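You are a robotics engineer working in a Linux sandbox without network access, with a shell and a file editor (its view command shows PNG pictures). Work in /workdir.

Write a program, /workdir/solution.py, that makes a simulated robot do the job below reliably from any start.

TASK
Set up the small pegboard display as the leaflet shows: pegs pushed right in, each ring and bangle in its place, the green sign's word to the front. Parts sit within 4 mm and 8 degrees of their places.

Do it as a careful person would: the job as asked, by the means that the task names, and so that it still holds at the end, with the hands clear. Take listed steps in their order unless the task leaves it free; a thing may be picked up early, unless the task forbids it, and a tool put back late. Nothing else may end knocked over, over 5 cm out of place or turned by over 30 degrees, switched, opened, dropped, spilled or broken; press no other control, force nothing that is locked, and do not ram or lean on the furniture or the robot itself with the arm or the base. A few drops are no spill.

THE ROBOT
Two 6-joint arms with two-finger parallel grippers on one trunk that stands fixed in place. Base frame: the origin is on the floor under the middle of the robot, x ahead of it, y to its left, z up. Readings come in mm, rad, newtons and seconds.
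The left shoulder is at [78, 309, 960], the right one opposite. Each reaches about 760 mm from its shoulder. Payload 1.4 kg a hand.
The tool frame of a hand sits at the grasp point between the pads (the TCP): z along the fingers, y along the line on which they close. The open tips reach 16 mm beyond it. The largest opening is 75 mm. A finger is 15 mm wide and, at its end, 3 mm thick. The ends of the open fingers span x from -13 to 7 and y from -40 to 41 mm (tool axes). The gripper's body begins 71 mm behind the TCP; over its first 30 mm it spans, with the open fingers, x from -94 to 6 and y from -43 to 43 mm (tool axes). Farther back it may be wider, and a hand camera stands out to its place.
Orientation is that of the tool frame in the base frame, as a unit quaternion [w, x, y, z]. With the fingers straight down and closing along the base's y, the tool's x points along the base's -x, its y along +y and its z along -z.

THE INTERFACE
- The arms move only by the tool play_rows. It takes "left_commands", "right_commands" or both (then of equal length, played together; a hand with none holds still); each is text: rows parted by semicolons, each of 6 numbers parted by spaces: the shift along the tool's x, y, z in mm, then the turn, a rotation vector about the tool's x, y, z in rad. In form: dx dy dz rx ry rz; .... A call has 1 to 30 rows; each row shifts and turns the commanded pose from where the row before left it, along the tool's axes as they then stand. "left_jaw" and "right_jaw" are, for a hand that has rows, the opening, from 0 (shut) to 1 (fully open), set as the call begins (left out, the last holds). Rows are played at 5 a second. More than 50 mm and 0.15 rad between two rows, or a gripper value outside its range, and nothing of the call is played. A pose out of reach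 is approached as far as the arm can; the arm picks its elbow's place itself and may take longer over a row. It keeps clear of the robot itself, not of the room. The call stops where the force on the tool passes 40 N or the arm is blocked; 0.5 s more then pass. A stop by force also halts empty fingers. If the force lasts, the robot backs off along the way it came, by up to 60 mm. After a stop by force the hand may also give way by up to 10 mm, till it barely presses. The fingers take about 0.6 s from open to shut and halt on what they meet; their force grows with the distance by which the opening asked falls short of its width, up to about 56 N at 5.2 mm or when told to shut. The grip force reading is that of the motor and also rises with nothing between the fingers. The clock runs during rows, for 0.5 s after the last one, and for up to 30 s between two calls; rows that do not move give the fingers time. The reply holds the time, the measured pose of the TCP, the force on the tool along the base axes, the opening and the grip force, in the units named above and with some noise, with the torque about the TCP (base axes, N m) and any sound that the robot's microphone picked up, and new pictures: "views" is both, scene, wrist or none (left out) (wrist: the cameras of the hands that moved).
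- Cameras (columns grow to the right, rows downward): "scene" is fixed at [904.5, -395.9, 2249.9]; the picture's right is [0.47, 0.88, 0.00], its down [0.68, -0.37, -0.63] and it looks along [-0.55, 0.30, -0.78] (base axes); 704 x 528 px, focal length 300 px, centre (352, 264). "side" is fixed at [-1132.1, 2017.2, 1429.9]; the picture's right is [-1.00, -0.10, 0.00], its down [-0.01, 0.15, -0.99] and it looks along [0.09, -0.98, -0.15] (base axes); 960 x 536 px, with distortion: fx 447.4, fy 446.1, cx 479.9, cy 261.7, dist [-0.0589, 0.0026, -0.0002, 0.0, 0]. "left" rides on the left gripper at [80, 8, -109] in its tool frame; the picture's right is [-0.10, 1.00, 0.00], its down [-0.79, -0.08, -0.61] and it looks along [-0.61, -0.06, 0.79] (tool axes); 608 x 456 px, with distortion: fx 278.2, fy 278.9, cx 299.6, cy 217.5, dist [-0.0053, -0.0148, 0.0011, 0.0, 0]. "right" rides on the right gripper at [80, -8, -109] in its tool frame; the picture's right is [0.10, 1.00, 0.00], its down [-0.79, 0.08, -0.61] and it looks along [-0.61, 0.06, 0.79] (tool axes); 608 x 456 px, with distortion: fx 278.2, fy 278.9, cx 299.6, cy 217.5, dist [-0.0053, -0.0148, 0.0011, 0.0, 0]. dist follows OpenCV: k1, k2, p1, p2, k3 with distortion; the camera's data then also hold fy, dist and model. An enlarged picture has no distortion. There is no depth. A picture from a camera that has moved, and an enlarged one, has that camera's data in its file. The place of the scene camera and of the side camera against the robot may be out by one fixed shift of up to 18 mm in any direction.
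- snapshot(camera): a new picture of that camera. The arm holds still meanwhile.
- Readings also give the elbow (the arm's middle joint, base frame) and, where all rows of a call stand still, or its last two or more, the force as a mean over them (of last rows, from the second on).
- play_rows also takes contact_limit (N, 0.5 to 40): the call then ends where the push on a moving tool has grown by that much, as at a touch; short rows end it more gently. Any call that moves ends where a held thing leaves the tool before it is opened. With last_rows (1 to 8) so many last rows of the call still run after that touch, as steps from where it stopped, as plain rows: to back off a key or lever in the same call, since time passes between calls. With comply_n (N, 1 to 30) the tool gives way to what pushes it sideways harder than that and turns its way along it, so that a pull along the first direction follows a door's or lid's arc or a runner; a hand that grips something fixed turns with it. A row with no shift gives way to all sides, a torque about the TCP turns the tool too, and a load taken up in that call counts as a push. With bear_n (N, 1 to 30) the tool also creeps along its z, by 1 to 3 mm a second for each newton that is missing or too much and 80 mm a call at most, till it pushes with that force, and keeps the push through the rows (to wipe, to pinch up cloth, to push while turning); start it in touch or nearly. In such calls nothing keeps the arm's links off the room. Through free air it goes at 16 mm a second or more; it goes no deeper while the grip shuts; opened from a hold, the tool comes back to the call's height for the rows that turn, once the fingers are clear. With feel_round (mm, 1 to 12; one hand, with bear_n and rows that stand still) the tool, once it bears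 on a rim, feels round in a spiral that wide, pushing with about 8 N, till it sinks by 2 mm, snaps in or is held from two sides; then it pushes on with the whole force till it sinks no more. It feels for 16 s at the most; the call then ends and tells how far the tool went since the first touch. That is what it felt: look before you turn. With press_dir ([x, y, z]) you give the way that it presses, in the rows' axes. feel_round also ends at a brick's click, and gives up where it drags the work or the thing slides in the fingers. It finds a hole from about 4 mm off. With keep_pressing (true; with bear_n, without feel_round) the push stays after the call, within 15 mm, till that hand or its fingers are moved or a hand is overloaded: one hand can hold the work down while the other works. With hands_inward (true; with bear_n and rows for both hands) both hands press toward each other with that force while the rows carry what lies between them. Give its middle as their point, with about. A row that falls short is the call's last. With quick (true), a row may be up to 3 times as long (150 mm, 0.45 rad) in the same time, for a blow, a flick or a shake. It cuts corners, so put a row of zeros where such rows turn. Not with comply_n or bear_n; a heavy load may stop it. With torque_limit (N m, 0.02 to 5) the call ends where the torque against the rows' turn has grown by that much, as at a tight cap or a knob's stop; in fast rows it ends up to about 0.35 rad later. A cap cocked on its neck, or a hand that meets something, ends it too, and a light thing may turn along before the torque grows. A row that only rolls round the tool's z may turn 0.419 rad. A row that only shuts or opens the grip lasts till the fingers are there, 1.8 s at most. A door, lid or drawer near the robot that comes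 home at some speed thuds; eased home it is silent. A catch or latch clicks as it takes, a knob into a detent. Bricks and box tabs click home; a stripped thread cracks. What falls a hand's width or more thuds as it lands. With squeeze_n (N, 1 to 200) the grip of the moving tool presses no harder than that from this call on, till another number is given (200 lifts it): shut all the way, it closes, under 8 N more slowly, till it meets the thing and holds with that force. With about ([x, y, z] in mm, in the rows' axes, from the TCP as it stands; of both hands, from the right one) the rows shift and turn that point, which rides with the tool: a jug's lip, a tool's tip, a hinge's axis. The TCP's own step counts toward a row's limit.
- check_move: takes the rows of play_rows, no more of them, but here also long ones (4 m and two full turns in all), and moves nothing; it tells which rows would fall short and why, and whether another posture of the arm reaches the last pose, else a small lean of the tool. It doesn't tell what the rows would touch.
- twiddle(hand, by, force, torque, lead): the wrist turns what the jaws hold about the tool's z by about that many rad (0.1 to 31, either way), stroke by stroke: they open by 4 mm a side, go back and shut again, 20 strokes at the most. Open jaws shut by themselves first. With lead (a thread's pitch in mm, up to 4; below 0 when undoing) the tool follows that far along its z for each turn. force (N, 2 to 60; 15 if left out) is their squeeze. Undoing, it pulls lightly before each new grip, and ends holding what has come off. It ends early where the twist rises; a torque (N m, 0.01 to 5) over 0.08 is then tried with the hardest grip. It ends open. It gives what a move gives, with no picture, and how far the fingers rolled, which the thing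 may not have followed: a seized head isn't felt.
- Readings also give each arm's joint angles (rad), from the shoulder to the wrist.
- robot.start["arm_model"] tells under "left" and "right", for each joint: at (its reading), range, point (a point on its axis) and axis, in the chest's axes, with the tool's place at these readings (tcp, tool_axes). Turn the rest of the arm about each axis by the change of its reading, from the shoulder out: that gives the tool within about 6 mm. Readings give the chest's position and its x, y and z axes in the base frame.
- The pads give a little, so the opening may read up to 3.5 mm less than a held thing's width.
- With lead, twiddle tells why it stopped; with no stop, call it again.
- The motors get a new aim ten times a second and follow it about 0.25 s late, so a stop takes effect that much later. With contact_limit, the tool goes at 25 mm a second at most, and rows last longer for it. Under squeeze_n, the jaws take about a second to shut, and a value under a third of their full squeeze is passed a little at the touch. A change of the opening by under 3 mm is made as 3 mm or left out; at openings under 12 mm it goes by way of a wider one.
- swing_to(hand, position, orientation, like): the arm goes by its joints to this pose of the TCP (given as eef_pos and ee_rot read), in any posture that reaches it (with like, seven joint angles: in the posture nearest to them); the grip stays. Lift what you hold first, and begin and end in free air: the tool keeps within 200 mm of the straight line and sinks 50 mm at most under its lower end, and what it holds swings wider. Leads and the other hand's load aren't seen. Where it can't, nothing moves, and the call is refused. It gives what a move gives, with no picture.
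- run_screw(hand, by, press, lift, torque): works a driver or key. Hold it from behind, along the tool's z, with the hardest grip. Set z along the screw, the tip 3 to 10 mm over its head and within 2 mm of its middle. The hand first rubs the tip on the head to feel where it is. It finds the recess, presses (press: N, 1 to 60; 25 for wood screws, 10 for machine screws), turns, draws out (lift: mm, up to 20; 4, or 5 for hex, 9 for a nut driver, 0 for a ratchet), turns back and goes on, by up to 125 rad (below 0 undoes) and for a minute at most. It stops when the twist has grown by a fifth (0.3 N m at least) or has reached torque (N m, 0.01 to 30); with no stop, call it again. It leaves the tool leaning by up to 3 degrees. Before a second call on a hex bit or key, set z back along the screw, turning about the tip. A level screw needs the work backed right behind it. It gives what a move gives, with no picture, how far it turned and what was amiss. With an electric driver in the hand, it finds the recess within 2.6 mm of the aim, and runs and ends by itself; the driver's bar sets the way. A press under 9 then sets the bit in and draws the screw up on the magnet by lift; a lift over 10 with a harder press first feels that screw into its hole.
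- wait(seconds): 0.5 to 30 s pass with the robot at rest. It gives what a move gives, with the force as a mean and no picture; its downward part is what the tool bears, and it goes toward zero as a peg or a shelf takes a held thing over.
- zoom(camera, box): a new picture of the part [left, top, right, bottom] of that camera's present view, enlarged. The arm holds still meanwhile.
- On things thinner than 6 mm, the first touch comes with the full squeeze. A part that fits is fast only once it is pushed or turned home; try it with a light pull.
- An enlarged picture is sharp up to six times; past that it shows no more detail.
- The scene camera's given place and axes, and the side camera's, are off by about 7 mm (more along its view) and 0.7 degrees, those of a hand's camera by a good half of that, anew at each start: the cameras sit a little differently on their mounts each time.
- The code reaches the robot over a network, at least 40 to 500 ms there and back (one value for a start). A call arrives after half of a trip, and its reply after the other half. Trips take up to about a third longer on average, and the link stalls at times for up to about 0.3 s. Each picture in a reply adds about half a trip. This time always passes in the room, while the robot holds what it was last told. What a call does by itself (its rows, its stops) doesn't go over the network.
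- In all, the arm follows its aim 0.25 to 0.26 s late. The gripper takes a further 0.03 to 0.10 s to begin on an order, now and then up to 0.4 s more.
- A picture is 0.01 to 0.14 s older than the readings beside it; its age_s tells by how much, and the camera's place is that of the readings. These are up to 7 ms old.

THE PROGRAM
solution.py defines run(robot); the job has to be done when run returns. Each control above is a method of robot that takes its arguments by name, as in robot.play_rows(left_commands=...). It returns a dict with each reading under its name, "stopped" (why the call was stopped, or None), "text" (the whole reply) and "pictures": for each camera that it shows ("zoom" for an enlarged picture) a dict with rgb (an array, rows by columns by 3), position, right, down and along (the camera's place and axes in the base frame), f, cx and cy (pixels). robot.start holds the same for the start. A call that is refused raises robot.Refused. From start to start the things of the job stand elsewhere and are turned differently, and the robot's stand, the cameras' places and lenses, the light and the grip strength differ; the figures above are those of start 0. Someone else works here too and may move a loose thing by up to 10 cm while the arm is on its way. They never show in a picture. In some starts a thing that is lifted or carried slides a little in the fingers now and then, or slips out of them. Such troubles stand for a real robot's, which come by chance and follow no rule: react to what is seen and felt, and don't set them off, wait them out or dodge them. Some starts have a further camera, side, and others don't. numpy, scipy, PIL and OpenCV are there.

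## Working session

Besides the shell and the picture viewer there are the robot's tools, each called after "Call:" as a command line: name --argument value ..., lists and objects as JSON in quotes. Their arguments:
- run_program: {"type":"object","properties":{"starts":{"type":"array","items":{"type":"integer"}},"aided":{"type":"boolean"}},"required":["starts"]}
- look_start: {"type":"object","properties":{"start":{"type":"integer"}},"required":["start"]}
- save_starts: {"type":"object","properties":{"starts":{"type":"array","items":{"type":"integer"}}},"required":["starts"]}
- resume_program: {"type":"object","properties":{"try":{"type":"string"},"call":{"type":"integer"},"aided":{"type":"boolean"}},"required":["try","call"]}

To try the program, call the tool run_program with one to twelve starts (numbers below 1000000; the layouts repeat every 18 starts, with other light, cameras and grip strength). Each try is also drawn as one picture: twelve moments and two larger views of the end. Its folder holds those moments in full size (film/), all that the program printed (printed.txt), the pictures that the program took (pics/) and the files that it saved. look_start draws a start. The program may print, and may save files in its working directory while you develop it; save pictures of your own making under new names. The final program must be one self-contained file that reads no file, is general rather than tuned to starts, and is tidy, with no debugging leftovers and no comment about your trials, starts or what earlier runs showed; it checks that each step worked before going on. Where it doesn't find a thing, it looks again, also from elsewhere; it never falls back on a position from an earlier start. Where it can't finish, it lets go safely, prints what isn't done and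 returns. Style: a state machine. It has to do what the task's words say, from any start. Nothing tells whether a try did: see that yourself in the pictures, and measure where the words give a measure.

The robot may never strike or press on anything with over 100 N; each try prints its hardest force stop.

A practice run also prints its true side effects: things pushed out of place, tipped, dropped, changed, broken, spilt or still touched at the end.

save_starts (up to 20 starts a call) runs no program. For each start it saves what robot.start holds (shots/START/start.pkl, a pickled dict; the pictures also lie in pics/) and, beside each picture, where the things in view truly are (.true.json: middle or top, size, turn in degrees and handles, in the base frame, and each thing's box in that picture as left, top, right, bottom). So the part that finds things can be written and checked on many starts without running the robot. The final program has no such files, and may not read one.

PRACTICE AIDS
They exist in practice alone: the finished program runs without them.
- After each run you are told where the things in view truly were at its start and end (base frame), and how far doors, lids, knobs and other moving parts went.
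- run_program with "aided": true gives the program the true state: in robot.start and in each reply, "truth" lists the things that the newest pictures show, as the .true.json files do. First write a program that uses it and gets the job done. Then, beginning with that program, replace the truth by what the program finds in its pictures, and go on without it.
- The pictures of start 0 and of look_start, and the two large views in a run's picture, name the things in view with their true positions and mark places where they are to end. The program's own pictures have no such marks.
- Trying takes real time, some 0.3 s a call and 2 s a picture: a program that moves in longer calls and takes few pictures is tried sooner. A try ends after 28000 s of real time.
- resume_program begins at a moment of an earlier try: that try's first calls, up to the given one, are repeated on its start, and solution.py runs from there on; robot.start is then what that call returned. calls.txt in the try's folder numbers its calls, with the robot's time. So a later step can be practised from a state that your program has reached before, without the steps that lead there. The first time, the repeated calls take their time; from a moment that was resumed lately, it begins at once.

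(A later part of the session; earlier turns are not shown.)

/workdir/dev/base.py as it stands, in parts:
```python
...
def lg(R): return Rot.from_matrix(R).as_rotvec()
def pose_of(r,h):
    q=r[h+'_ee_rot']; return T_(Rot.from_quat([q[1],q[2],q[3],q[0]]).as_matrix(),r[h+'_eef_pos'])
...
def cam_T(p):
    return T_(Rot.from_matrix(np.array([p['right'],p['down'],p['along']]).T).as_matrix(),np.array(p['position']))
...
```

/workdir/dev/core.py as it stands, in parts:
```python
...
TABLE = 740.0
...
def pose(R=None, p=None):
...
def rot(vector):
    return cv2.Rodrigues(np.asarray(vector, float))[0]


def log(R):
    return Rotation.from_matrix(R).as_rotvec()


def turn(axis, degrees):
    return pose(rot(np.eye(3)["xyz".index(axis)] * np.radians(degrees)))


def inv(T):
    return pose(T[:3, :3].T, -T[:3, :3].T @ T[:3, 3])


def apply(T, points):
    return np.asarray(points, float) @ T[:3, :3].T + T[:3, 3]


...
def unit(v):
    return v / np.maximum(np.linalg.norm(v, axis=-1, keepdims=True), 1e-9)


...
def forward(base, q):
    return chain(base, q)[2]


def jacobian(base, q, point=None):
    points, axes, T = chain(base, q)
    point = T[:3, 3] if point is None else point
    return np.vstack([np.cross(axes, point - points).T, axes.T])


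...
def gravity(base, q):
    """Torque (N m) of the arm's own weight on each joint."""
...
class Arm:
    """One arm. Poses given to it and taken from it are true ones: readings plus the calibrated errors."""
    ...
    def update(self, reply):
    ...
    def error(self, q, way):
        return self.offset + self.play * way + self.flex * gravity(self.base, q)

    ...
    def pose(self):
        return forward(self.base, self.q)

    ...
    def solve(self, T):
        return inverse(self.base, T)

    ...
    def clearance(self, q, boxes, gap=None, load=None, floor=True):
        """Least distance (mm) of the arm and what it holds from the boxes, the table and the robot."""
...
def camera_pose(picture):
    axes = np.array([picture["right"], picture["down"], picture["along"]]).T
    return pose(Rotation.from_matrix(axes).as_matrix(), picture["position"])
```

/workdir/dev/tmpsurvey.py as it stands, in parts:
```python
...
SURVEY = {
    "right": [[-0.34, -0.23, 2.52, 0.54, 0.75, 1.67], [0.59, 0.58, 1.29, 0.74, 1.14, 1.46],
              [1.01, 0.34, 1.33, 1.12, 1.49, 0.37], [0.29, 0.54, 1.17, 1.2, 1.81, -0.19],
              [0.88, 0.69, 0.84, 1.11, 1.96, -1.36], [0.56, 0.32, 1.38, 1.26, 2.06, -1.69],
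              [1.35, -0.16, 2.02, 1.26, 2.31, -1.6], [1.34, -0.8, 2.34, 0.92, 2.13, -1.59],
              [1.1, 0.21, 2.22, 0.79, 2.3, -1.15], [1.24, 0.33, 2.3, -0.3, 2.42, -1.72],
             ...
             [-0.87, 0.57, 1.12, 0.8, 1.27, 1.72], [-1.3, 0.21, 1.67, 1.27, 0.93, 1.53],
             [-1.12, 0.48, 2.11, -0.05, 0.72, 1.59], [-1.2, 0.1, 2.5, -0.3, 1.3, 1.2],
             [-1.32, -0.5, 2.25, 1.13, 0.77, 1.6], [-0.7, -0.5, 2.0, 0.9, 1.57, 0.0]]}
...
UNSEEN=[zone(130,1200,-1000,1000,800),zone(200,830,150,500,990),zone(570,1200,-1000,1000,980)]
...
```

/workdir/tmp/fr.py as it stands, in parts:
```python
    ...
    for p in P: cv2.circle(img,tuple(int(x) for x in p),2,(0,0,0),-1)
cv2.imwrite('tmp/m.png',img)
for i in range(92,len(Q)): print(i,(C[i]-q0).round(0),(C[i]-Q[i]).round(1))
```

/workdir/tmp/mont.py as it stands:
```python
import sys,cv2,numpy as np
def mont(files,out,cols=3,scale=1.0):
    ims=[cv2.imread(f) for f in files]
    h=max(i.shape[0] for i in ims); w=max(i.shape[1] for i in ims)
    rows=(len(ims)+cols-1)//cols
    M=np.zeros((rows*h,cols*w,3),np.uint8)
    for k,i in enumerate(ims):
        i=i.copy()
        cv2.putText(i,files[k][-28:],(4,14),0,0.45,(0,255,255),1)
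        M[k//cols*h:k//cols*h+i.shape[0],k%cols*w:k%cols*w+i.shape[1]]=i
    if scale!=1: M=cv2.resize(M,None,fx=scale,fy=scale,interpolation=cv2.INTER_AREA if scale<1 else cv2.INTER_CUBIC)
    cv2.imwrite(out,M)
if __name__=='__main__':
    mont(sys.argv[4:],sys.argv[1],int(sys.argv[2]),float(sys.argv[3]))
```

```bash
cd /workdir; sed -i 's/\[-1.2, 0.1, 2.5, -0.3, 1.3, 1.2\]/[-1.4, 0.1, 2.35, -0.2, 1.0, 1.3]/' dev/tmpsurvey.py; python - <<'E'
import sys,pickle,time; sys.path.insert(0,'/workdir/dev')
from tmpsurvey import *
class R: start=pickle.load(open('shots/0/start.pkl','rb'))
a=Arm(R,'left'); print(a.clearance(np.array(SURVEY['left'][9]),UNSEEN))
E
```

```text
33.52454193955463
```

Call:
run_program --starts '[0,8,10,21]' --aided true

```text
start 0: the program ran to its end; ended at 123 s after 52 calls; force stops 0; side effects: none; picture: runs/011_start0/film.png
truly, at the start (base frame, mm): display foot middle [670.0, -21.0, 757.0], turned -86.0 degrees; small pegboard middle [653.0, 291.0, 865.0], turned -4.0 degrees; display peg middle [397.0, 30.0, 759.0], turned -82.0 degrees; display peg middle [403.0, -7.0, 759.0], turned -82.0 degrees; display peg middle [408.0, -43.0, 759.0], turned -82.0 degrees; display peg middle [413.0, -79.0, 759.0], turned -82.0 degrees; display peg middle [418.0, -114.0, 759.0], turned -82.0 degrees; display peg middle [423.0, -150.0, 759.0], turned -82.0 degrees; ring shelf middle [494.0, 96.0, 748.0], turned -1.0 degrees; ring cone middle [677.0, -271.0, 764.0], turned 8.0 degrees; wide band ring middle [546.0, -162.0, 744.0], turned -110.0 degrees; ring cone middle [530.0, -71.0, 764.0], turned 106.0 degrees; wide band ring middle [608.0, -239.0, 744.0], turned -110.0 degrees; resin bangle middle [495.0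, -332.0, 748.0], turned -93.0 degrees; resin bangle middle [410.0, -230.0, 748.0], turned -90.0 degrees; resin bangle middle [391.0, -342.0, 748.0], turned -113.0 degrees
truly, at the end (base frame, mm): display foot middle [670.0, -21.0, 757.0], turned -86.0 degrees; small pegboard middle [653.0, 291.0, 865.0], turned -4.0 degrees; display peg middle [397.0, 30.0, 759.0], turned -82.0 degrees; display peg middle [403.0, -7.0, 759.0], turned -82.0 degrees; display peg middle [408.0, -43.0, 759.0], turned -82.0 degrees; display peg middle [413.0, -79.0, 759.0], turned -82.0 degrees; display peg middle [418.0, -114.0, 759.0], turned -82.0 degrees; display peg middle [423.0, -150.0, 759.0], turned -82.0 degrees; ring shelf middle [494.0, 96.0, 748.0], turned -1.0 degrees; ring cone middle [677.0, -271.0, 764.0], turned 8.0 degrees; wide band ring middle [546.0, -162.0, 744.0], turned -110.0 degrees; ring cone middle [530.0, -71.0, 764.0], turned 106.0 degrees; wide band ring middle [608.0, -239.0, 744.0], turned -110.0 degrees; resin bangle middle [495.0, -332.0, 748.0], turned -93.0 degrees; resin bangle middle [410.0, -230.0, 748.0], turned -90.0 degrees; resin bangle middle [391.0, -342.0, 748.0], turned -113.0 degrees

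start 8: the program ran to its end; ended at 125 s after 52 calls; force stops 0; side effects: none; picture: runs/011_start8/film.png
truly, at the start (base frame, mm): display foot middle [494.0, 85.0, 757.0], turned -93.0 degrees; small pegboard middle [355.0, 362.0, 866.0], turned -5.0 degrees; display peg middle [305.0, 160.0, 759.0], turned -72.0 degrees; display peg middle [317.0, 124.0, 759.0], turned -72.0 degrees; display peg middle [329.0, 90.0, 759.0], turned -72.0 degrees; display peg middle [340.0, 55.0, 759.0], turned -72.0 degrees; display peg middle [351.0, 21.0, 759.0], turned -72.0 degrees; display peg middle [363.0, -13.0, 759.0], turned -72.0 degrees; ring shelf middle [312.0, 242.0, 748.0], turned -12.0 degrees; ring cone middle [610.0, 55.0, 764.0], turned -52.0 degrees; wide band ring middle [570.0, -138.0, 744.0], turned -96.0 degrees; ring cone middle [594.0, -12.0, 764.0], turned -1.0 degrees; wide band ring middle [482.0, -111.0, 744.0], turned 74.0 degrees; resin bangle middle [360.0, -230.0, 748.0], turned -83.0 degrees; resin bangle middle [264.0, -113.0, 748.0], turned -82.0 degrees; resin bangle middle [243.0, -214.0, 748.0], turned -97.0 degrees
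truly, at the end (base frame, mm): display foot middle [494.0, 85.0, 757.0], turned -93.0 degrees; small pegboard middle [355.0, 362.0, 866.0], turned -5.0 degrees; display peg middle [305.0, 160.0, 759.0], turned -72.0 degrees; display peg middle [317.0, 124.0, 759.0], turned -72.0 degrees; display peg middle [329.0, 90.0, 759.0], turned -72.0 degrees; display peg middle [340.0, 55.0, 759.0], turned -72.0 degrees; display peg middle [351.0, 21.0, 759.0], turned -72.0 degrees; display peg middle [363.0, -13.0, 759.0], turned -72.0 degrees; ring shelf middle [312.0, 242.0, 748.0], turned -12.0 degrees; ring cone middle [610.0, 55.0, 764.0], turned -52.0 degrees; wide band ring middle [570.0, -138.0, 744.0], turned -96.0 degrees; ring cone middle [594.0, -12.0, 764.0], turned -1.0 degrees; wide band ring middle [482.0, -111.0, 744.0], turned 74.0 degrees; resin bangle middle [360.0, -230.0, 748.0], turned -83.0 degrees; resin bangle middle [264.0, -113.0, 748.0], turned -82.0 degrees; resin bangle middle [243.0, -214.0, 748.0], turned -97.0 degrees

start 10: the program ran to its end; ended at 114 s after 52 calls; force stops 0; side effects: none; picture: runs/011_start10/film.png
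truly, at the start (base frame, mm): display foot middle [660.0, -60.0, 757.0], turned 95.0 degrees; small pegboard middle [541.0, 263.0, 865.0], turned -12.0 degrees; display peg middle [519.0, 76.0, 759.0], turned -127.0 degrees; display peg middle [496.0, 45.0, 759.0], turned -127.0 degrees; display peg middle [474.0, 16.0, 759.0], turned -127.0 degrees; display peg middle [453.0, -13.0, 759.0], turned -127.0 degrees; display peg middle [431.0, -42.0, 759.0], turned -127.0 degrees; display peg middle [410.0, -70.0, 759.0], turned -127.0 degrees; ring shelf middle [440.0, 164.0, 748.0], turned -3.0 degrees; ring cone middle [765.0, -251.0, 764.0], turned 91.0 degrees; wide band ring middle [545.0, -156.0, 744.0], turned -100.0 degrees; ring cone middle [478.0, -143.0, 764.0], turned -27.0 degrees; wide band ring middle [711.0, -288.0, 744.0], turned 58.0 degrees; resin bangle middle [528.0, -333.0, 748.0], turned -94.0 degrees; resin bangle middle [410.0, -238.0, 748.0], turned -109.0 degrees; resin bangle middle [419.0, -344.0, 748.0], turned -85.0 degrees
truly, at the end (base frame, mm): display foot middle [660.0, -60.0, 757.0], turned 95.0 degrees; small pegboard middle [541.0, 263.0, 865.0], turned -12.0 degrees; display peg middle [519.0, 76.0, 759.0], turned -127.0 degrees; display peg middle [496.0, 45.0, 759.0], turned -127.0 degrees; display peg middle [474.0, 16.0, 759.0], turned -127.0 degrees; display peg middle [453.0, -13.0, 759.0], turned -127.0 degrees; display peg middle [431.0, -42.0, 759.0], turned -127.0 degrees; display peg middle [410.0, -70.0, 759.0], turned -127.0 degrees; ring shelf middle [440.0, 164.0, 748.0], turned -3.0 degrees; ring cone middle [765.0, -251.0, 764.0], turned 91.0 degrees; wide band ring middle [545.0, -156.0, 744.0],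 turned -100.0 degrees; ring cone middle [478.0, -143.0, 764.0], turned -27.0 degrees; wide band ring middle [711.0, -288.0, 744.0], turned 58.0 degrees; resin bangle middle [528.0, -333.0, 748.0], turned -94.0 degrees; resin bangle middle [410.0, -238.0, 748.0], turned -109.0 degrees; resin bangle middle [419.0, -344.0, 748.0], turned -85.0 degrees

start 21: the program ran to its end; ended at 116 s after 52 calls; force stops 0; side effects: none; picture: runs/011_start21/film.png
truly, at the start (base frame, mm): display foot middle [584.0, 124.0, 757.0], turned -89.0 degrees; small pegboard middle [555.0, 430.0, 865.0], turned -2.0 degrees; display peg middle [433.0, 198.0, 759.0], turned -104.0 degrees; display peg middle [424.0, 160.0, 759.0], turned -104.0 degrees; display peg middle [416.0, 125.0, 759.0], turned -104.0 degrees; display peg middle [407.0, 90.0, 759.0], turned -104.0 degrees; display peg middle [398.0, 55.0, 759.0], turned -104.0 degrees; display peg middle [390.0, 21.0, 759.0], turned -104.0 degrees; ring shelf middle [393.0, 280.0, 748.0], turned -2.0 degrees; ring cone middle [690.0, 24.0, 764.0], turned -39.0 degrees; wide band ring middle [607.0, -119.0, 744.0], turned -94.0 degrees; ring cone middle [650.0, -69.0, 764.0], turned 97.0 degrees; wide band ring middle [562.0, -120.0, 744.0], turned -121.0 degrees; resin bangle middle [480.0, -200.0, 748.0], turned -92.0 degrees; resin bangle middle [370.0, -80.0, 748.0], turned -91.0 degrees; resin bangle middle [363.0, -186.0, 748.0], turned -91.0 degrees
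truly, at the end (base frame, mm): display foot middle [584.0, 124.0, 757.0], turned -89.0 degrees; small pegboard middle [555.0, 430.0, 865.0], turned -2.0 degrees; display peg middle [433.0, 198.0, 759.0], turned -104.0 degrees; display peg middle [424.0, 160.0, 759.0], turned -104.0 degrees; display peg middle [416.0, 125.0, 759.0], turned -104.0 degrees; display peg middle [407.0, 90.0, 759.0], turned -104.0 degrees; display peg middle [398.0, 55.0, 759.0], turned -104.0 degrees; display peg middle [390.0, 21.0, 759.0], turned -104.0 degrees; ring shelf middle [393.0, 280.0, 748.0], turned -2.0 degrees; ring cone middle [690.0, 24.0, 764.0], turned -39.0 degrees; wide band ring middle [607.0, -119.0, 744.0], turned -94.0 degrees; ring cone middle [650.0, -69.0, 764.0], turned 97.0 degrees; wide band ring middle [562.0, -120.0, 744.0], turned -121.0 degrees; resin bangle middle [480.0, -200.0, 748.0], turned -92.0 degrees; resin bangle middle [370.0, -80.0, 748.0], turned -91.0 degrees; resin bangle middle [363.0, -186.0, 748.0], turned -91.0 degrees
```

```bash
cd /workdir; python tmp/mont.py tmp/m.png 6 0.55 $(ls runs/011_start8/pics/*.png | grep -v 000_); python - <<'E'
import pickle,numpy as np
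np.set_printoptions(precision=1,suppress=True,linewidth=200)
V=pickle.load(open('runs/011_start8/survey.pkl','rb'))['V']
for v in V[::2]: print(v['arm'],v['e'],v['bias']*1000,v['way'])
E
```

```text
right [ 2.3 -3.7 -4.8  1.   4.1 -2.6] [-1.1  1.9  2.4 -0.5 -2.   1.3] [-0.7 -0.5  1.  -1.  -1.   1. ]
right [-2.9  2.  -1.8 -2.8 -2.4  4.7] [ 1.2  1.1 -0.5  1.7  2.2 -0.7] [ 0.7 -0.5  0.8  1.   0.2 -0.8]
right [-2.2 -2.6  2.8 -4.9  0.3 -1.1] [ 1.6  3.1 -3.4  2.4  2.1  1. ] [ 0.7  0.6 -0.9 -1.   0.9 -0.9]
right [-2.9 -2.4 -4.8 -7.1 -2.4  1.2] [2.2 1.8 1.7 1.5 4.2 1.1] [ 1.  -0.7  1.  -1.   1.   1. ]
right [ 2.5 -4.   9.5 -0.6  0.2 -9.1] [ 2.4  6.3 -1.9 -0.9  2.7  4.7] [ 0.6  1.  -0.7 -1.   1.   1. ]
right [  3.2   1.    1.2 -20.8   1.9  -6.6] [ 0.3  4.2 -0.1  1.6  1.2  3. ] [-0.6 -0.6  0.9 -1.  -0.7  1. ]
left [-0.1  3.   0.7 -2.1  1.5  3. ] [-1.9 -0.8  2.4 -3.6  6.2 -1.4] [-0.4  0.9  0.9 -0.4  1.  -0. ]
left [-0.  -5.6  1.1 -6.9  5.6 -3. ] [-1.8  0.4 -2.4  1.  -2.7 -1.4] [-0.9  0.7 -0.1 -1.  -0.9 -1. ]
left [-3.1 -2.7  1.4 -5.2  2.8  2.1] [-0.1 -1.9 -2.2  0.6 -2.   1.7] [ 0.7 -0.4  0.3  1.  -0.5  0.4]
left [-2.8 -1.4 -8.1  5.8 -6.5 -0.9] [ 1.1 -5.2 -0.5 -6.9  1.3  3.7] [ 0.4  0.6 -0.4 -1.   0.5  0.9]
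left [-3.7 -1.7  0.2 -6.3  0.8 -0.1] [ 0.4 -3.2  2.9 -2.4 -1.6 -0.1] [ 1.   0.5  1.  -0.8 -0.4  0.4]
left [ 8.6 -7.4  8.3 -5.9  4.8  7.1] [-4.9  1.9 -0.   1.1 -1.2 -3.6] [ 0.6 -0.4 -1.   1.  -1.   0. ]
```

View /workdir/tmp/m.png

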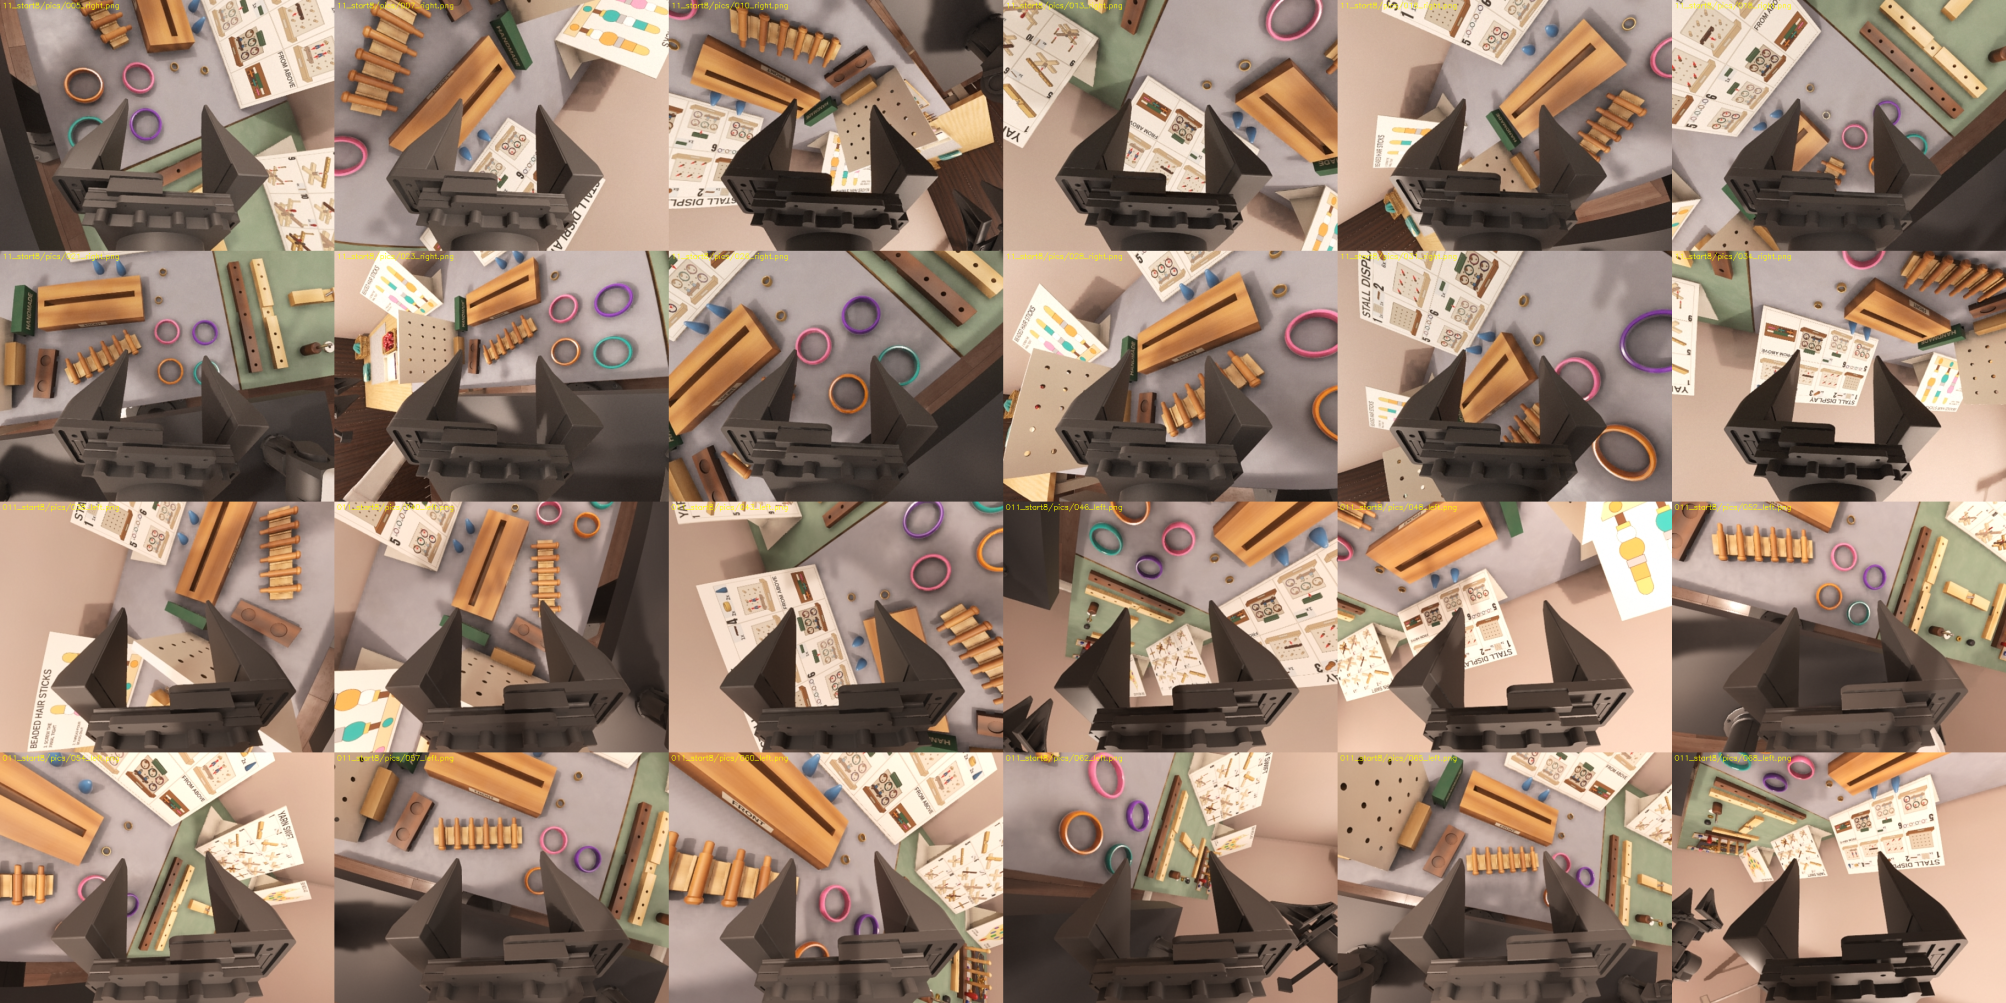

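```bash
cd /workdir; cat > dev/cal.py <<'E'
from core import *
#BEGIN


# ---------------------------------------------------------------- pictures

class View:
    """A picture of a hand camera with the arm's state at that moment."""

    def __init__(self, arm, picture):
        self.arm, self.read, self.way, self.gap = arm, arm.read, arm.way, arm.gap
        self.rgb = np.ascontiguousarray(picture["rgb"][..., :3])
        self.size = np.array(self.rgb.shape[1::-1])
        self.f = np.array([picture["f"], picture.get("fy", picture["f"])])
        self.centre = np.array([picture["cx"], picture["cy"]])
        self.dist = np.array(picture.get("dist", np.zeros(5)), float)
        self.wobble = np.zeros(6)
        self.place()

    def place(self):
        self.q = self.read + self.arm.error(self.read, self.way) + self.wobble
        self.tool = forward(self.arm.base, self.q)
        self.pose = self.tool @ self.arm.mount
        self.eye = self.pose[:3, 3]

    def project(self, points):
        """Pixels of points in the base frame; points behind the camera land far outside."""
        local = (np.asarray(points) - self.eye) @ self.pose[:3, :3]
        x = local[..., :2] / np.maximum(local[..., 2:], 1e-3)
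        r = np.minimum((x ** 2).sum(-1, keepdims=True), 2.5)
        k1, k2, p1, p2, _ = self.dist
        cross = 2 * x[..., :1] * x[..., 1:]
        x = x * (1 + k1 * r + k2 * r * r) + cross * [p1, p2] + (r + 2 * np.minimum(x * x, 2.5)) * [p2, p1]
        return x * self.f + self.centre

    def normalised(self, pixels):
        K = np.array([[self.f[0], 0, self.centre[0]], [0, self.f[1], self.centre[1]], [0, 0, 1]])
        return cv2.undistortPoints(np.reshape(pixels, (-1, 1, 2)).astype(float), K, self.dist)[:, 0]

    def rays(self, pixels):
        return unit(np.c_[self.normalised(pixels), np.ones(len(pixels))] @ self.pose[:3, :3].T)

    def on_plane(self, pixels, z):
        rays = self.rays(pixels)
        return self.eye + rays * ((z - self.eye[2]) / np.minimum(rays[:, 2], -1e-3))[:, None]

    def free(self, grow=3.0):
        """Mask of the pixels that the own gripper leaves free; grow is a margin in mm."""
        mask = np.full(self.rgb.shape[:2], 255, np.uint8)
        half = self.gap / 2
        tip = [(6, 0, 16), (6, 3.5, 16), (-7, 0, 16), (-7, 3.5, 16)]
        neck = [(6, 0, -10), (6, 8, -10), (-21, 0, -10), (-21, 6, -10)]
        waist = [(6, 0, -34), (6, 14, -34), (-40, 0, -34), (-40, 10, -34)]
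        root = [(6, 0, -52), (6, 22, -52), (-63, 0, -52), (-63, 18, -52), (6, 28, -71), (-94, 0, -60), (-94, 28, -71)]
        solids = [[(x, s * (half + y), z) for x, y, z in part] for s in (-1, 1)
                  for part in (tip + neck, neck + waist, waist + root)]
        solids.append([(x, y, z) for x in (6, -94) for y in (-half - 28, half + 28) for z in (-61, -78)])
        solids.append([(x, y, z) for x in (6, -94) for y in (-45, 45) for z in (-71, -105)])
        solids.append([(x, y, z) for x in (-12, -94) for y in (-34, 34) for z in (-91, -150)])
        corners = grow * np.array([(x, y, z) for x in (-1, 1) for y in (-1, 1) for z in (-1, 1)])
        for solid in solids:
            points = apply(self.tool, (np.array(solid)[:, None] + corners).reshape(-1, 3))
            hull = cv2.convexHull(np.clip(self.project(points), -2e4, 2e4).round().astype(np.int32))
            cv2.fillConvexPoly(mask, hull, 0)
        return mask

    def sample(self, image, points, border=0):
        """Values of an image of this view at a grid of points in the base frame."""
        pixels = np.clip(self.project(points), -1e4, 1e4).astype(np.float32)
        return cv2.remap(image, pixels[..., 0], pixels[..., 1], cv2.INTER_LINEAR, borderValue=border)


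def ground(x0, x1, y0, y1, step, z):
    x, y = np.meshgrid(np.arange(x0, x1, step), np.arange(y0, y1, step), indexing="ij")
    return np.stack([x, y, np.full(x.shape, float(z))], -1)


# ---------------------------------------------------------------- self-calibration

def features(view):
    """SIFT points of the picture as it looks from straight above: normalised pixels, descriptors, places."""
    grid = ground(100, 1100, -700, 700, 1.0, TABLE + 15)
    image = view.sample(cv2.cvtColor(view.rgb, cv2.COLOR_RGB2GRAY), grid)
    steep = (view.eye[2] - TABLE) / np.linalg.norm(grid - view.eye, axis=-1) > 0.42
    mask = cv2.erode((view.sample(view.free(9.0), grid) > 250) * steep * np.uint8(255), np.ones((9, 9), np.uint8))
    sift = cv2.SIFT_create(1500, contrastThreshold=0.015, enable_precise_upscale=True)
    keys, descriptors = sift.detectAndCompute(image, mask)
    if len(keys) < 2:
        return np.zeros((0, 2)), np.zeros((0, 128), np.float32), np.zeros((0, 3))
    places = np.array([(100 + k.pt[1], -700 + k.pt[0], TABLE + 15) for k in keys])
    local = apply(inv(view.pose), places)
    return local[:, :2] / local[:, 2:], np.sqrt(descriptors / descriptors.sum(1, keepdims=True)), places


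def directions(view, x):
    return unit(np.c_[x, np.ones(len(x))] @ view.pose[:3, :3].T)


def match(views, found, gate):
    """Pairs (view, point, view, point) that look alike and whose rays pass within the gate (rad)."""
    pairs = []
    for i, a in enumerate(views):
        for j, b in enumerate(views[:i]):
            if min(len(found[i][0]), len(found[j][0])) < 2:
                continue
            ra, rb = directions(a, found[i][0]), directions(b, found[j][0])
            plane = unit(np.cross(a.eye - b.eye, ra))
            likeness = np.where(np.abs(plane @ rb.T) < gate, found[i][1] @ found[j][1].T, 0)
            best, rows = likeness.argmax(1), np.arange(len(ra))
            first, mutual = likeness[rows, best], likeness.argmax(0)[best] == rows
            likeness[rows, best] = 0
            good = mutual & (first > 0.9) & (1 - first < 0.55 * (1 - likeness.max(1)))
            good &= np.linalg.norm(found[i][2] - found[j][2][best], axis=1) < 250
            pairs += [(i, k, j, best[k]) for k in rows[good]]
    return pairs


def chains(pairs):
    """Joins pairs into tracks over several views."""
    track_of = {}
    for i, k, j, m in pairs:
        a, b = track_of.setdefault((i, k), {(i, k)}), track_of.setdefault((j, m), {(j, m)})
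        if a is not b and not {v for v, _ in a} & {v for v, _ in b}:
            a |= b
            track_of.update({member: a for member in b})
    return [sorted(t) for t in {id(t): t for t in track_of.values()}.values() if len(t) > 1]


SPREAD = np.r_[[0.06] * 6, [0.003] * 6, [0.002] * 6, [3.0] * 3, [0.005] * 3]
WOBBLE = 0.0012


def adjust(views, found, tracks, scales, state):
    """Bundle adjustment of both arms' joint errors and camera mounts; returns the points and their misfit."""
    arms = list(state)
    point = np.array([n for n, track in enumerate(tracks) for _ in track])
    seen_by = np.array([i for track in tracks for i, _ in track])
    x = np.array([found[i][0][k] for track in tracks for i, k in track])
    size = len(SPREAD) * len(arms)
    prior = 1 / np.r_[np.tile(SPREAD, len(arms)), np.full(6 * len(views), WOBBLE)] ** 2

    def total(values):
        out = np.zeros((len(tracks),) + values.shape[1:])
        np.add.at(out, point, values)
        return out

    weight = np.ones(len(x))
    for scale in scales:
        poses = np.array([v.pose for v in views])[seen_by]
        R, eye = poses[:, :3, :3], poses[:, :3, 3]
        ray = unit(np.einsum("nij,nj->ni", R, np.c_[x, np.ones(len(x))]))
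        across = (np.eye(3) - ray[:, :, None] * ray[:, None, :]) * weight[:, None, None]
        pull = np.diag([0, 0, 1e-5])
        points = np.linalg.solve(total(across) + pull + 1e-9 * np.eye(3),
                                 total(across @ eye[..., None]) + pull @ [[0], [0], [TABLE]])[..., 0]
        arm = points[point] - eye
        local = np.einsum("nji,nj->ni", R, arm)
        depth = np.maximum(local[:, 2], 50)
        misfit = 278 * (x - local[:, :2] / depth[:, None])
        lens = np.concatenate([np.broadcast_to(np.eye(2), (len(x), 2, 2)), -(local[:, :2] / depth[:, None])[..., None]], 2)
        by_point = 278 / depth[:, None, None] * lens @ R.transpose(0, 2, 1)
        by_view = np.concatenate([-by_point, np.cross(by_point, arm[:, None])], 2)
        sound = (local[:, 2] > 80) & (np.abs(points[point, 2] - TABLE - 120) < 150 + 3 * scale)
        weight = sound / (1 + (misfit ** 2).sum(1) / scale ** 2) ** 2 + 1e-6
        w = (weight * sound / max(0.5, 0.4 * scale) ** 2)[:, None, None]
        own = np.linalg.inv(total(w * by_point.transpose(0, 2, 1) @ by_point) + 1e-6 * np.eye(3))
        mixed = np.zeros((len(tracks), len(views), 6, 3))
        mixed[point, seen_by] = w * by_view.transpose(0, 2, 1) @ by_point
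        mixed = mixed.reshape(len(tracks), -1, 3)
        reduced = mixed @ own
        H = -np.tensordot(reduced, mixed, ([0, 2], [0, 2]))
        g = -np.einsum("nij,nj->i", reduced, total((w * by_point * misfit[..., None]).sum(1)))
        A = np.zeros((6 * len(views), len(prior)))
        for i, view in enumerate(views):
            mine, rows = seen_by == i, slice(6 * i, 6 * i + 6)
            H[rows, rows] += np.einsum("nki,nkj->ij", w[mine] * by_view[mine], by_view[mine])
            g[rows] += np.einsum("nki,nk->i", w[mine] * by_view[mine], misfit[mine])
            J, first = jacobian(view.arm.base, view.q, view.eye), arms.index(view.arm) * len(SPREAD)
            A[rows, first:first + len(SPREAD)] = np.c_[J, J * view.way, J * gravity(view.arm.base, view.read),
                                                       np.kron(np.eye(2), view.pose[:3, :3])]
            A[rows, size + 6 * i:size + 6 * i + 6] = J
        values = np.concatenate([state[a][0] for a in arms] + [v.wobble for v in views])
        values += np.linalg.solve(A.T @ H @ A + np.diag(prior), A.T @ g - prior * values)
        for a, new in zip(arms, np.split(values[:size], len(arms))):
            state[a][0] = new
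            a.offset, a.play, a.flex = new[:6], new[6:12], new[12:18]
            a.mount = state[a][1] @ pose(rot(new[21:]), new[18:21])
        for view, wobble in zip(views, values[size:].reshape(-1, 6)):
            view.wobble = wobble
            view.place()
    good = sound & (np.linalg.norm(misfit, axis=1) < 1.5)
    return points[total(good * 1.0) >= 3], np.bincount(seen_by[good], minlength=len(views))


def calibrate(views):
    """Finds the arms' true kinematics from the survey; returns the points seen and the support of each view."""
    state = {v.arm: [np.zeros(len(SPREAD)), v.arm.mount] for v in views}
    found = [features(v) for v in views]
    pairs = match(views, found, 0.3)
    pairs = pairs[::len(pairs) // 4000 + 1]
    adjust(views, found, [[p[:2], p[2:]] for p in pairs], (60, 40, 25, 15, 10, 6, 4, 3, 2, 2), state)
    return adjust(views, found, chains(match(views, found, 0.012)), (4, 3, 2, 1.5, 1.2, 1, 1, 1), state)
E
cat > tmp/ld.py <<'E'
import sys,pickle,time; sys.path.insert(0,'/workdir/dev')
from cal import *
np.set_printoptions(precision=2,suppress=True,linewidth=200)
def load(run,cached=True):
    import os
    D=pickle.load(open(run+'/survey.pkl','rb'))
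    class R: start=D['start']
    A={n:Arm(R,n) for n in('left','right')}; A['left'].other=A['right']; A['right'].other=A['left']
    V=[]
    for v in D['V']:
        a=A[v['arm']]; a.read,a.way,a.gap=v['read'],v['way'],v['gap']; V.append(View(a,v['pic']))
    if cached and os.path.exists(run+'/cal.pkl'):
        c=pickle.load(open(run+'/cal.pkl','rb'))
        for n,a in A.items(): a.offset,a.play,a.flex,a.mount=c[n]
        for v,w in zip(V,c['w']): v.wobble=w; v.place()
        return A,V,D,c['P'],c['N']
    P,N=calibrate(V)
    c={n:(a.offset,a.play,a.flex,a.mount) for n,a in A.items()}; c.update(w=[v.wobble for v in V],P=P,N=N)
    pickle.dump(c,open(run+'/cal.pkl','wb'))
    return A,V,D,P,N
if __name__=='__main__':
  for run in sys.argv[1:]:
    t=time.time(); A,V,D,P,N=load(run,False); print(run,round(time.time()-t),len(P),N)
    for n,a in A.items():
        m0=Arm(a.robot,n).mount; d=inv(m0)@a.mount
        print(' ',n,np.degrees(a.offset),'play',a.play*1000,'flex',a.flex*1000,'mount',a.mount[:3,3]-m0[:3,3],np.degrees(log(d[:3,:3])),'\n    wob',np.std([v.wobble for v in V if v.arm is a],0)*1000)
    h,e=np.histogram(P[:,2],np.arange(730,790,2)); print(' ',dict(zip(e.tolist(),h.tolist())))
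E
python tmp/ld.py runs/011_*
```

```text
runs/011_start0 12 345 [239  67 132 112  93 106 199 132  83 102  50 100 159 119 122 176 151 208 126 205 122  73 246 108]
  left [-1.11 -0.22  0.18  1.71 -0.7   0.89] play [-1.61  0.1   0.11  0.03 -0.23  0.86] flex [ 0.    0.81  0.42  1.32 -0.15 -0.3 ] mount [ 0.66 -3.15 -2.06] [-0.11  0.17  0.22] 
    wob [0.63 0.42 0.37 0.48 0.69 0.52]
  right [-1.72 -0.24 -0.08  4.8  -2.63  0.31] play [-3.25 -2.59 -0.99 -0.15 -1.48  0.49] flex [ 0.    1.4  -0.25  3.54  3.07  0.08] mount [-2.46 -1.35  2.2 ] [-0.29 -0.02  0.03] 
    wob [0.81 0.52 0.6  0.68 1.06 0.6 ]
  {730: 0, 732: 2, 734: 5, 736: 5, 738: 8, 740: 9, 742: 18, 744: 16, 746: 14, 748: 11, 750: 19, 752: 29, 754: 30, 756: 49, 758: 34, 760: 11, 762: 11, 764: 11, 766: 5, 768: 1, 770: 11, 772: 9, 774: 0, 776: 3, 778: 0, 780: 1, 782: 0, 784: 5, 786: 2}
runs/011_start10 11 401 [245  56 113 176  83 103 215 159  67 132  84  89 159 138 144 192 174 234 136 257 154  70 230 124]
  left [ 0.88  0.67 -0.12  0.29  0.15  0.72] play [-2.45 -0.03  0.22 -0.24 -0.15  0.14] flex [0.   0.62 0.62 1.16 1.54 0.12] mount [ 3.06 -0.07 -0.68] [ 0.2  -0.03 -0.01] 
    wob [0.38 0.54 0.5  0.62 0.74 0.6 ]
  right [ 0.44  0.14  0.08 -1.84 -0.67  3.01] play [-1.62  0.08 -0.49  0.77 -1.07 -0.08] flex [0.   0.93 0.41 1.48 1.1  0.16] mount [ 1.02  4.41 -4.34] [-0.48 -0.05 -0.12] 
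    wob [0.72 0.61 0.42 0.44 0.55 0.69]
  {730: 10, 732: 8, 734: 15, 736: 17, 738: 12, 740: 11, 742: 9, 744: 27, 746: 41, 748: 30, 750: 38, 752: 17, 754: 22, 756: 18, 758: 15, 760: 10, 762: 10, 764: 9, 766: 6, 768: 5, 770: 8, 772: 2, 774: 4, 776: 4, 778: 5, 780: 4, 782: 8, 784: 0, 786: 4}
runs/011_start21 12 651 [264 149 156 240 182 189 289 188  87 147  67 144 401 355 232 210 326 271 182 274 130  95 314 266]
  left [ 0.38  0.38 -0.39  0.32  1.83  2.17] play [-1.34 -0.41 -0.14 -0.28 -0.92  0.7 ] flex [0.   0.6  0.93 2.72 3.34 0.26] mount [0.44 0.38 4.79] [-0.12  0.27  0.22] 
    wob [0.66 0.62 0.62 0.85 0.59 0.7 ]
  right [ 0.09  0.32 -0.71  1.08  0.8  -0.35] play [-1.76  0.41  0.52 -0.12 -0.81  0.57] flex [ 0.    0.95  0.96  2.83  1.69 -0.25] mount [-1.86  0.52  0.99] [-0.4   0.02  0.  ] 
    wob [1.01 0.28 0.3  0.52 0.55 0.76]
  {730: 1, 732: 6, 734: 10, 736: 16, 738: 20, 740: 18, 742: 13, 744: 20, 746: 21, 748: 21, 750: 47, 752: 68, 754: 47, 756: 25, 758: 32, 760: 16, 762: 15, 764: 13, 766: 11, 768: 19, 770: 16, 772: 10, 774: 7, 776: 10, 778: 9, 780: 19, 782: 12, 784: 6, 786: 10}
runs/011_start8 13 818 [391 190 253 303 224 320 225 186 203 188 226 236 272 208 243 353 238 250 274 210 272  83 483 347]
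  left [-0.89 -0.51  0.33 -4.06  0.49 -4.8 ] play [-1.73 -0.59  0.81 -0.15  0.57  0.05] flex [ 0.    0.87  0.87  2.56  4.   -0.06] mount [-1.15 -0.65  3.73] [-0.52 -0.06 -0.07] 
    wob [0.43 0.36 0.57 0.84 1.   0.88]
  right [-1.06 -0.67  0.53 -1.96  0.38  1.24] play [-2.1  -0.63 -0.48 -0.52 -0.2   0.04] flex [ 0.    1.1   0.2   1.57  1.04 -0.11] mount [ 4.15 -0.56 -4.67] [-0.41 -0.37 -0.27] 
    wob [0.99 0.52 0.8  1.15 1.06 0.87]
  {730: 3, 732: 5, 734: 2, 736: 6, 738: 12, 740: 13, 742: 15, 744: 13, 746: 11, 748: 18, 750: 25, 752: 24, 754: 42, 756: 44, 758: 21, 760: 17, 762: 19, 764: 20, 766: 16, 768: 14, 770: 22, 772: 13, 774: 14, 776: 11, 778: 15, 780: 17, 782: 24, 784: 20, 786: 19}
```

```bash
cd /workdir; cat > tmp/ortho.py <<'E'
from ld import *
import json
run=sys.argv[1]; z=float(sys.argv[2]); A,V,D,P,N=load(run)
x0,x1,y0,y1=150,830,-450,450
g=ground(x0,x1,y0,y1,0.7,z); acc=[];W=[]
for v in V:
    im=v.sample(v.rgb,g).astype(np.float32); d=np.linalg.norm(g-v.eye,axis=-1); st=(v.eye[2]-z)/d
    w=(v.sample(v.free(5),g)>250)*st**12/d**2
    acc.append(im*w[...,None]);W.append(w)
im=(np.sum(acc,0)/(np.sum(W,0)[...,None]+1e-30)).astype(np.uint8)[...,::-1].copy()
def px(p): return (int(round((p[1]-y0)/0.7*8)),int(round((p[0]-x0)/0.7*8)))
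for t in D['start']['truth']:
    c=np.array(t['centre']); s=t['size']
    if t['name'] in('resin bangle','wide band ring','ring cone'): cv2.circle(im,px(c),int(s[0]/2/.7*8),(0,255,0),1,cv2.LINE_AA,3)
    else:
        if t['name']=='display peg': s=[18,78]
        R=turn('z',t['yaw'])[:3,:3]; pts=[px(c+R@[a*s[0]/2,b*s[1]/2,0]) for a,b in((1,1),(1,-1),(-1,-1),(-1,1))]
        cv2.polylines(im,[np.array(pts)],True,(0,255,0),1,cv2.LINE_AA,3)
cv2.imwrite('tmp/m.png',im[::-1,::-1])
E
cd tmp; sed -i "s#'tmp/m.png'#'m.png'#" ortho.py; python ortho.py ../runs/011_start10 756
```

```text
(no output)
```

View /workdir/tmp/m.png

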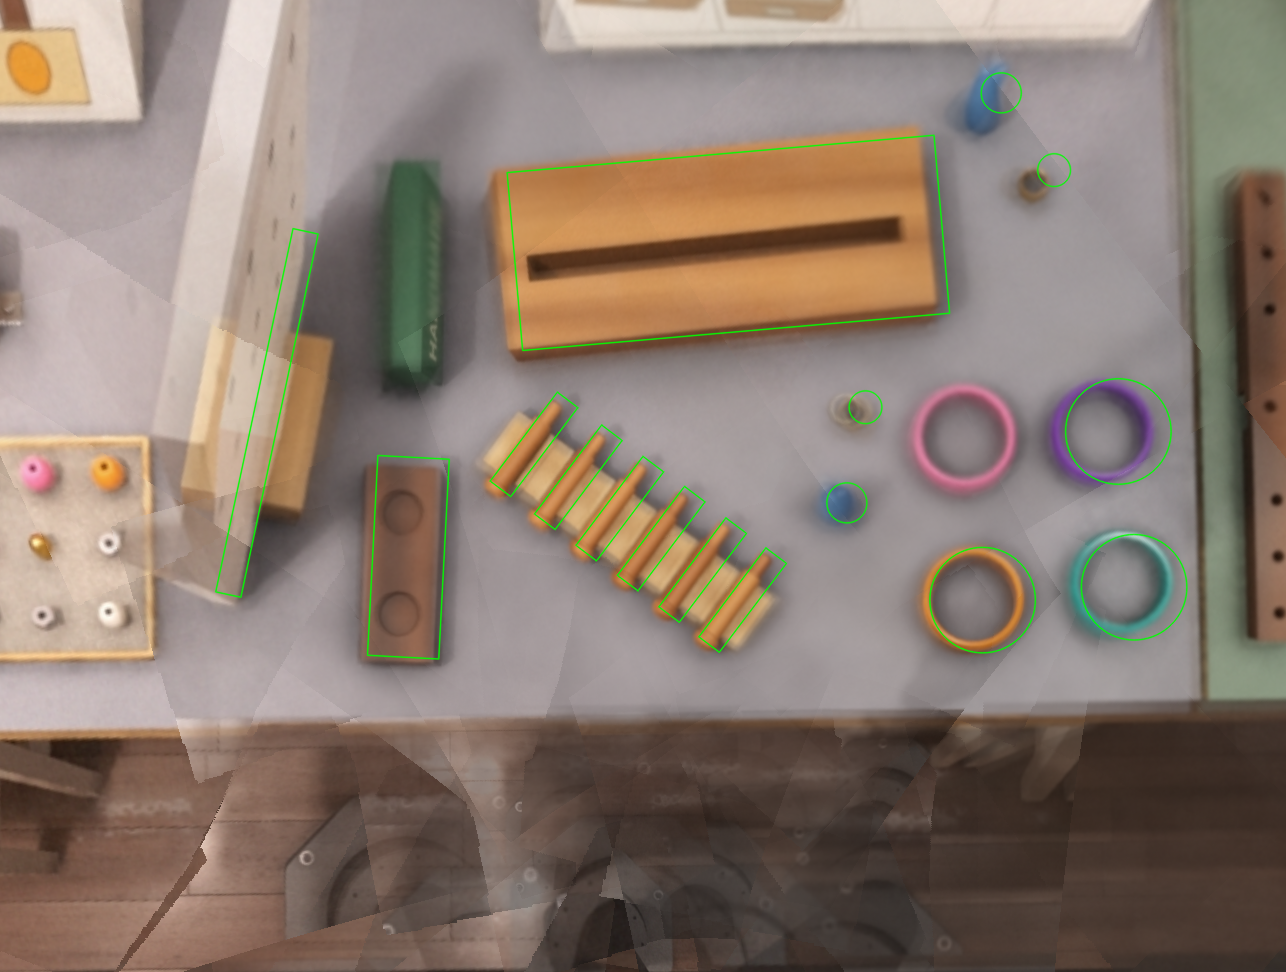

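```bash
cd /workdir; cat runs/006_start0/pics/$(ls runs/006_start0/pics | grep zoom.json | head -1); echo; ls runs/006_start0/pics | head -12 | tr '\n' ' '; python - <<'E'
import pickle,numpy as np,sys
sys.path.insert(0,'dev')
from base import *
L=pickle.load(open('runs/006_start0/log.pkl','rb'))
k=0
for i,l in enumerate(L):
    if l['name']=='zoom':
        p=l['r']['pics']['zoom']; j=i
        while 'right_eef_pos' not in L[j]['r']: j-=1
        X=inv(pose_of(L[j]['r'],'right'))@cam_T(p); print(l['kw'],p['f'],p.get('fy'),p['cx'],p['cy'],X[:3,3],np.degrees(lg(X[:3,:3]))); k+=1
        if k>3: break
E
```

```text
{"position": [329.1, -220.0, 1121.8], "right": [-0.9776, 0.2094, 0.0181], "down": [0.0361, 0.0822, 0.996], "along": [0.2071, 0.9744, -0.0879], "f": 737.9, "cx": 579.4, "cy": 492.7, "age_s": 0.103}
000_left.json 000_left.png 000_right.json 000_right.png 000_scene.json 000_scene.png 000_side.json 000_side.png 004_zoom.json 004_zoom.png 007_zoom.json 007_zoom.png {'camera': 'right', 'box': [113, 35, 282, 203]} 737.9 None 579.4 492.7 [  79.14   -7.82 -110.25] [-30.57 -27.69  81.03]
{'camera': 'right', 'box': [35, 17, 266, 220]} 594.5 None 636.3 449.1 [  79.     -7.93 -110.68] [-30.46 -27.67  81.08]
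{'camera': 'right', 'box': [190, 16, 403, 208]} 650.6 None 311.3 476.5 [  79.43   -8.77 -110.62] [-30.47 -27.66  80.97]
{'camera': 'right', 'box': [42, 29, 273, 210]} 669.9 None 658.9 472.4 [  78.96   -8.2  -110.76] [-30.54 -27.53  81.06]
```

```bash
cd /workdir/tmp; python - <<'E'
from ld import *
import glob
np.set_printoptions(precision=3)
for run in sorted(glob.glob('../runs/011*')):
    A,V,D,P,N=load(run)
    for n,a in A.items():
        X=[inv(forward(a.base,v['read']))@camera_pose(v['pic']) for v in D['V'] if v['arm']==n]
        x=np.array([np.r_[t[:3,3],np.degrees(log(t[:3,:3]))] for t in X]); print(n,x.mean(0),x.std(0))
E
```

```text
left [  80.227    7.689 -109.501  -28.456  -31.348   91.712] [0.418 0.441 0.187 0.052 0.054 0.023]
right [  80.597   -8.207 -110.487  -30.545  -27.677   81.015] [0.741 0.629 0.257 0.048 0.055 0.029]
left [  80.234    7.845 -109.2    -28.439  -31.337   91.76 ] [0.354 0.358 0.146 0.061 0.068 0.04 ]
right [  80.5     -7.95  -110.365  -30.552  -27.728   81.041] [0.507 0.429 0.223 0.05  0.048 0.049]
left [  80.16     7.942 -109.225  -28.426  -31.34    91.736] [0.195 0.365 0.143 0.034 0.034 0.027]
right [  80.432   -8.009 -110.238  -30.562  -27.737   81.065] [0.405 0.402 0.133 0.044 0.037 0.03 ]
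left [  80.253    7.687 -109.6    -28.429  -31.39    91.804] [0.358 0.432 0.22  0.049 0.053 0.034]
right [  80.609   -8.174 -110.574  -30.576  -27.731   81.146] [0.776 0.601 0.302 0.037 0.031 0.036]
```

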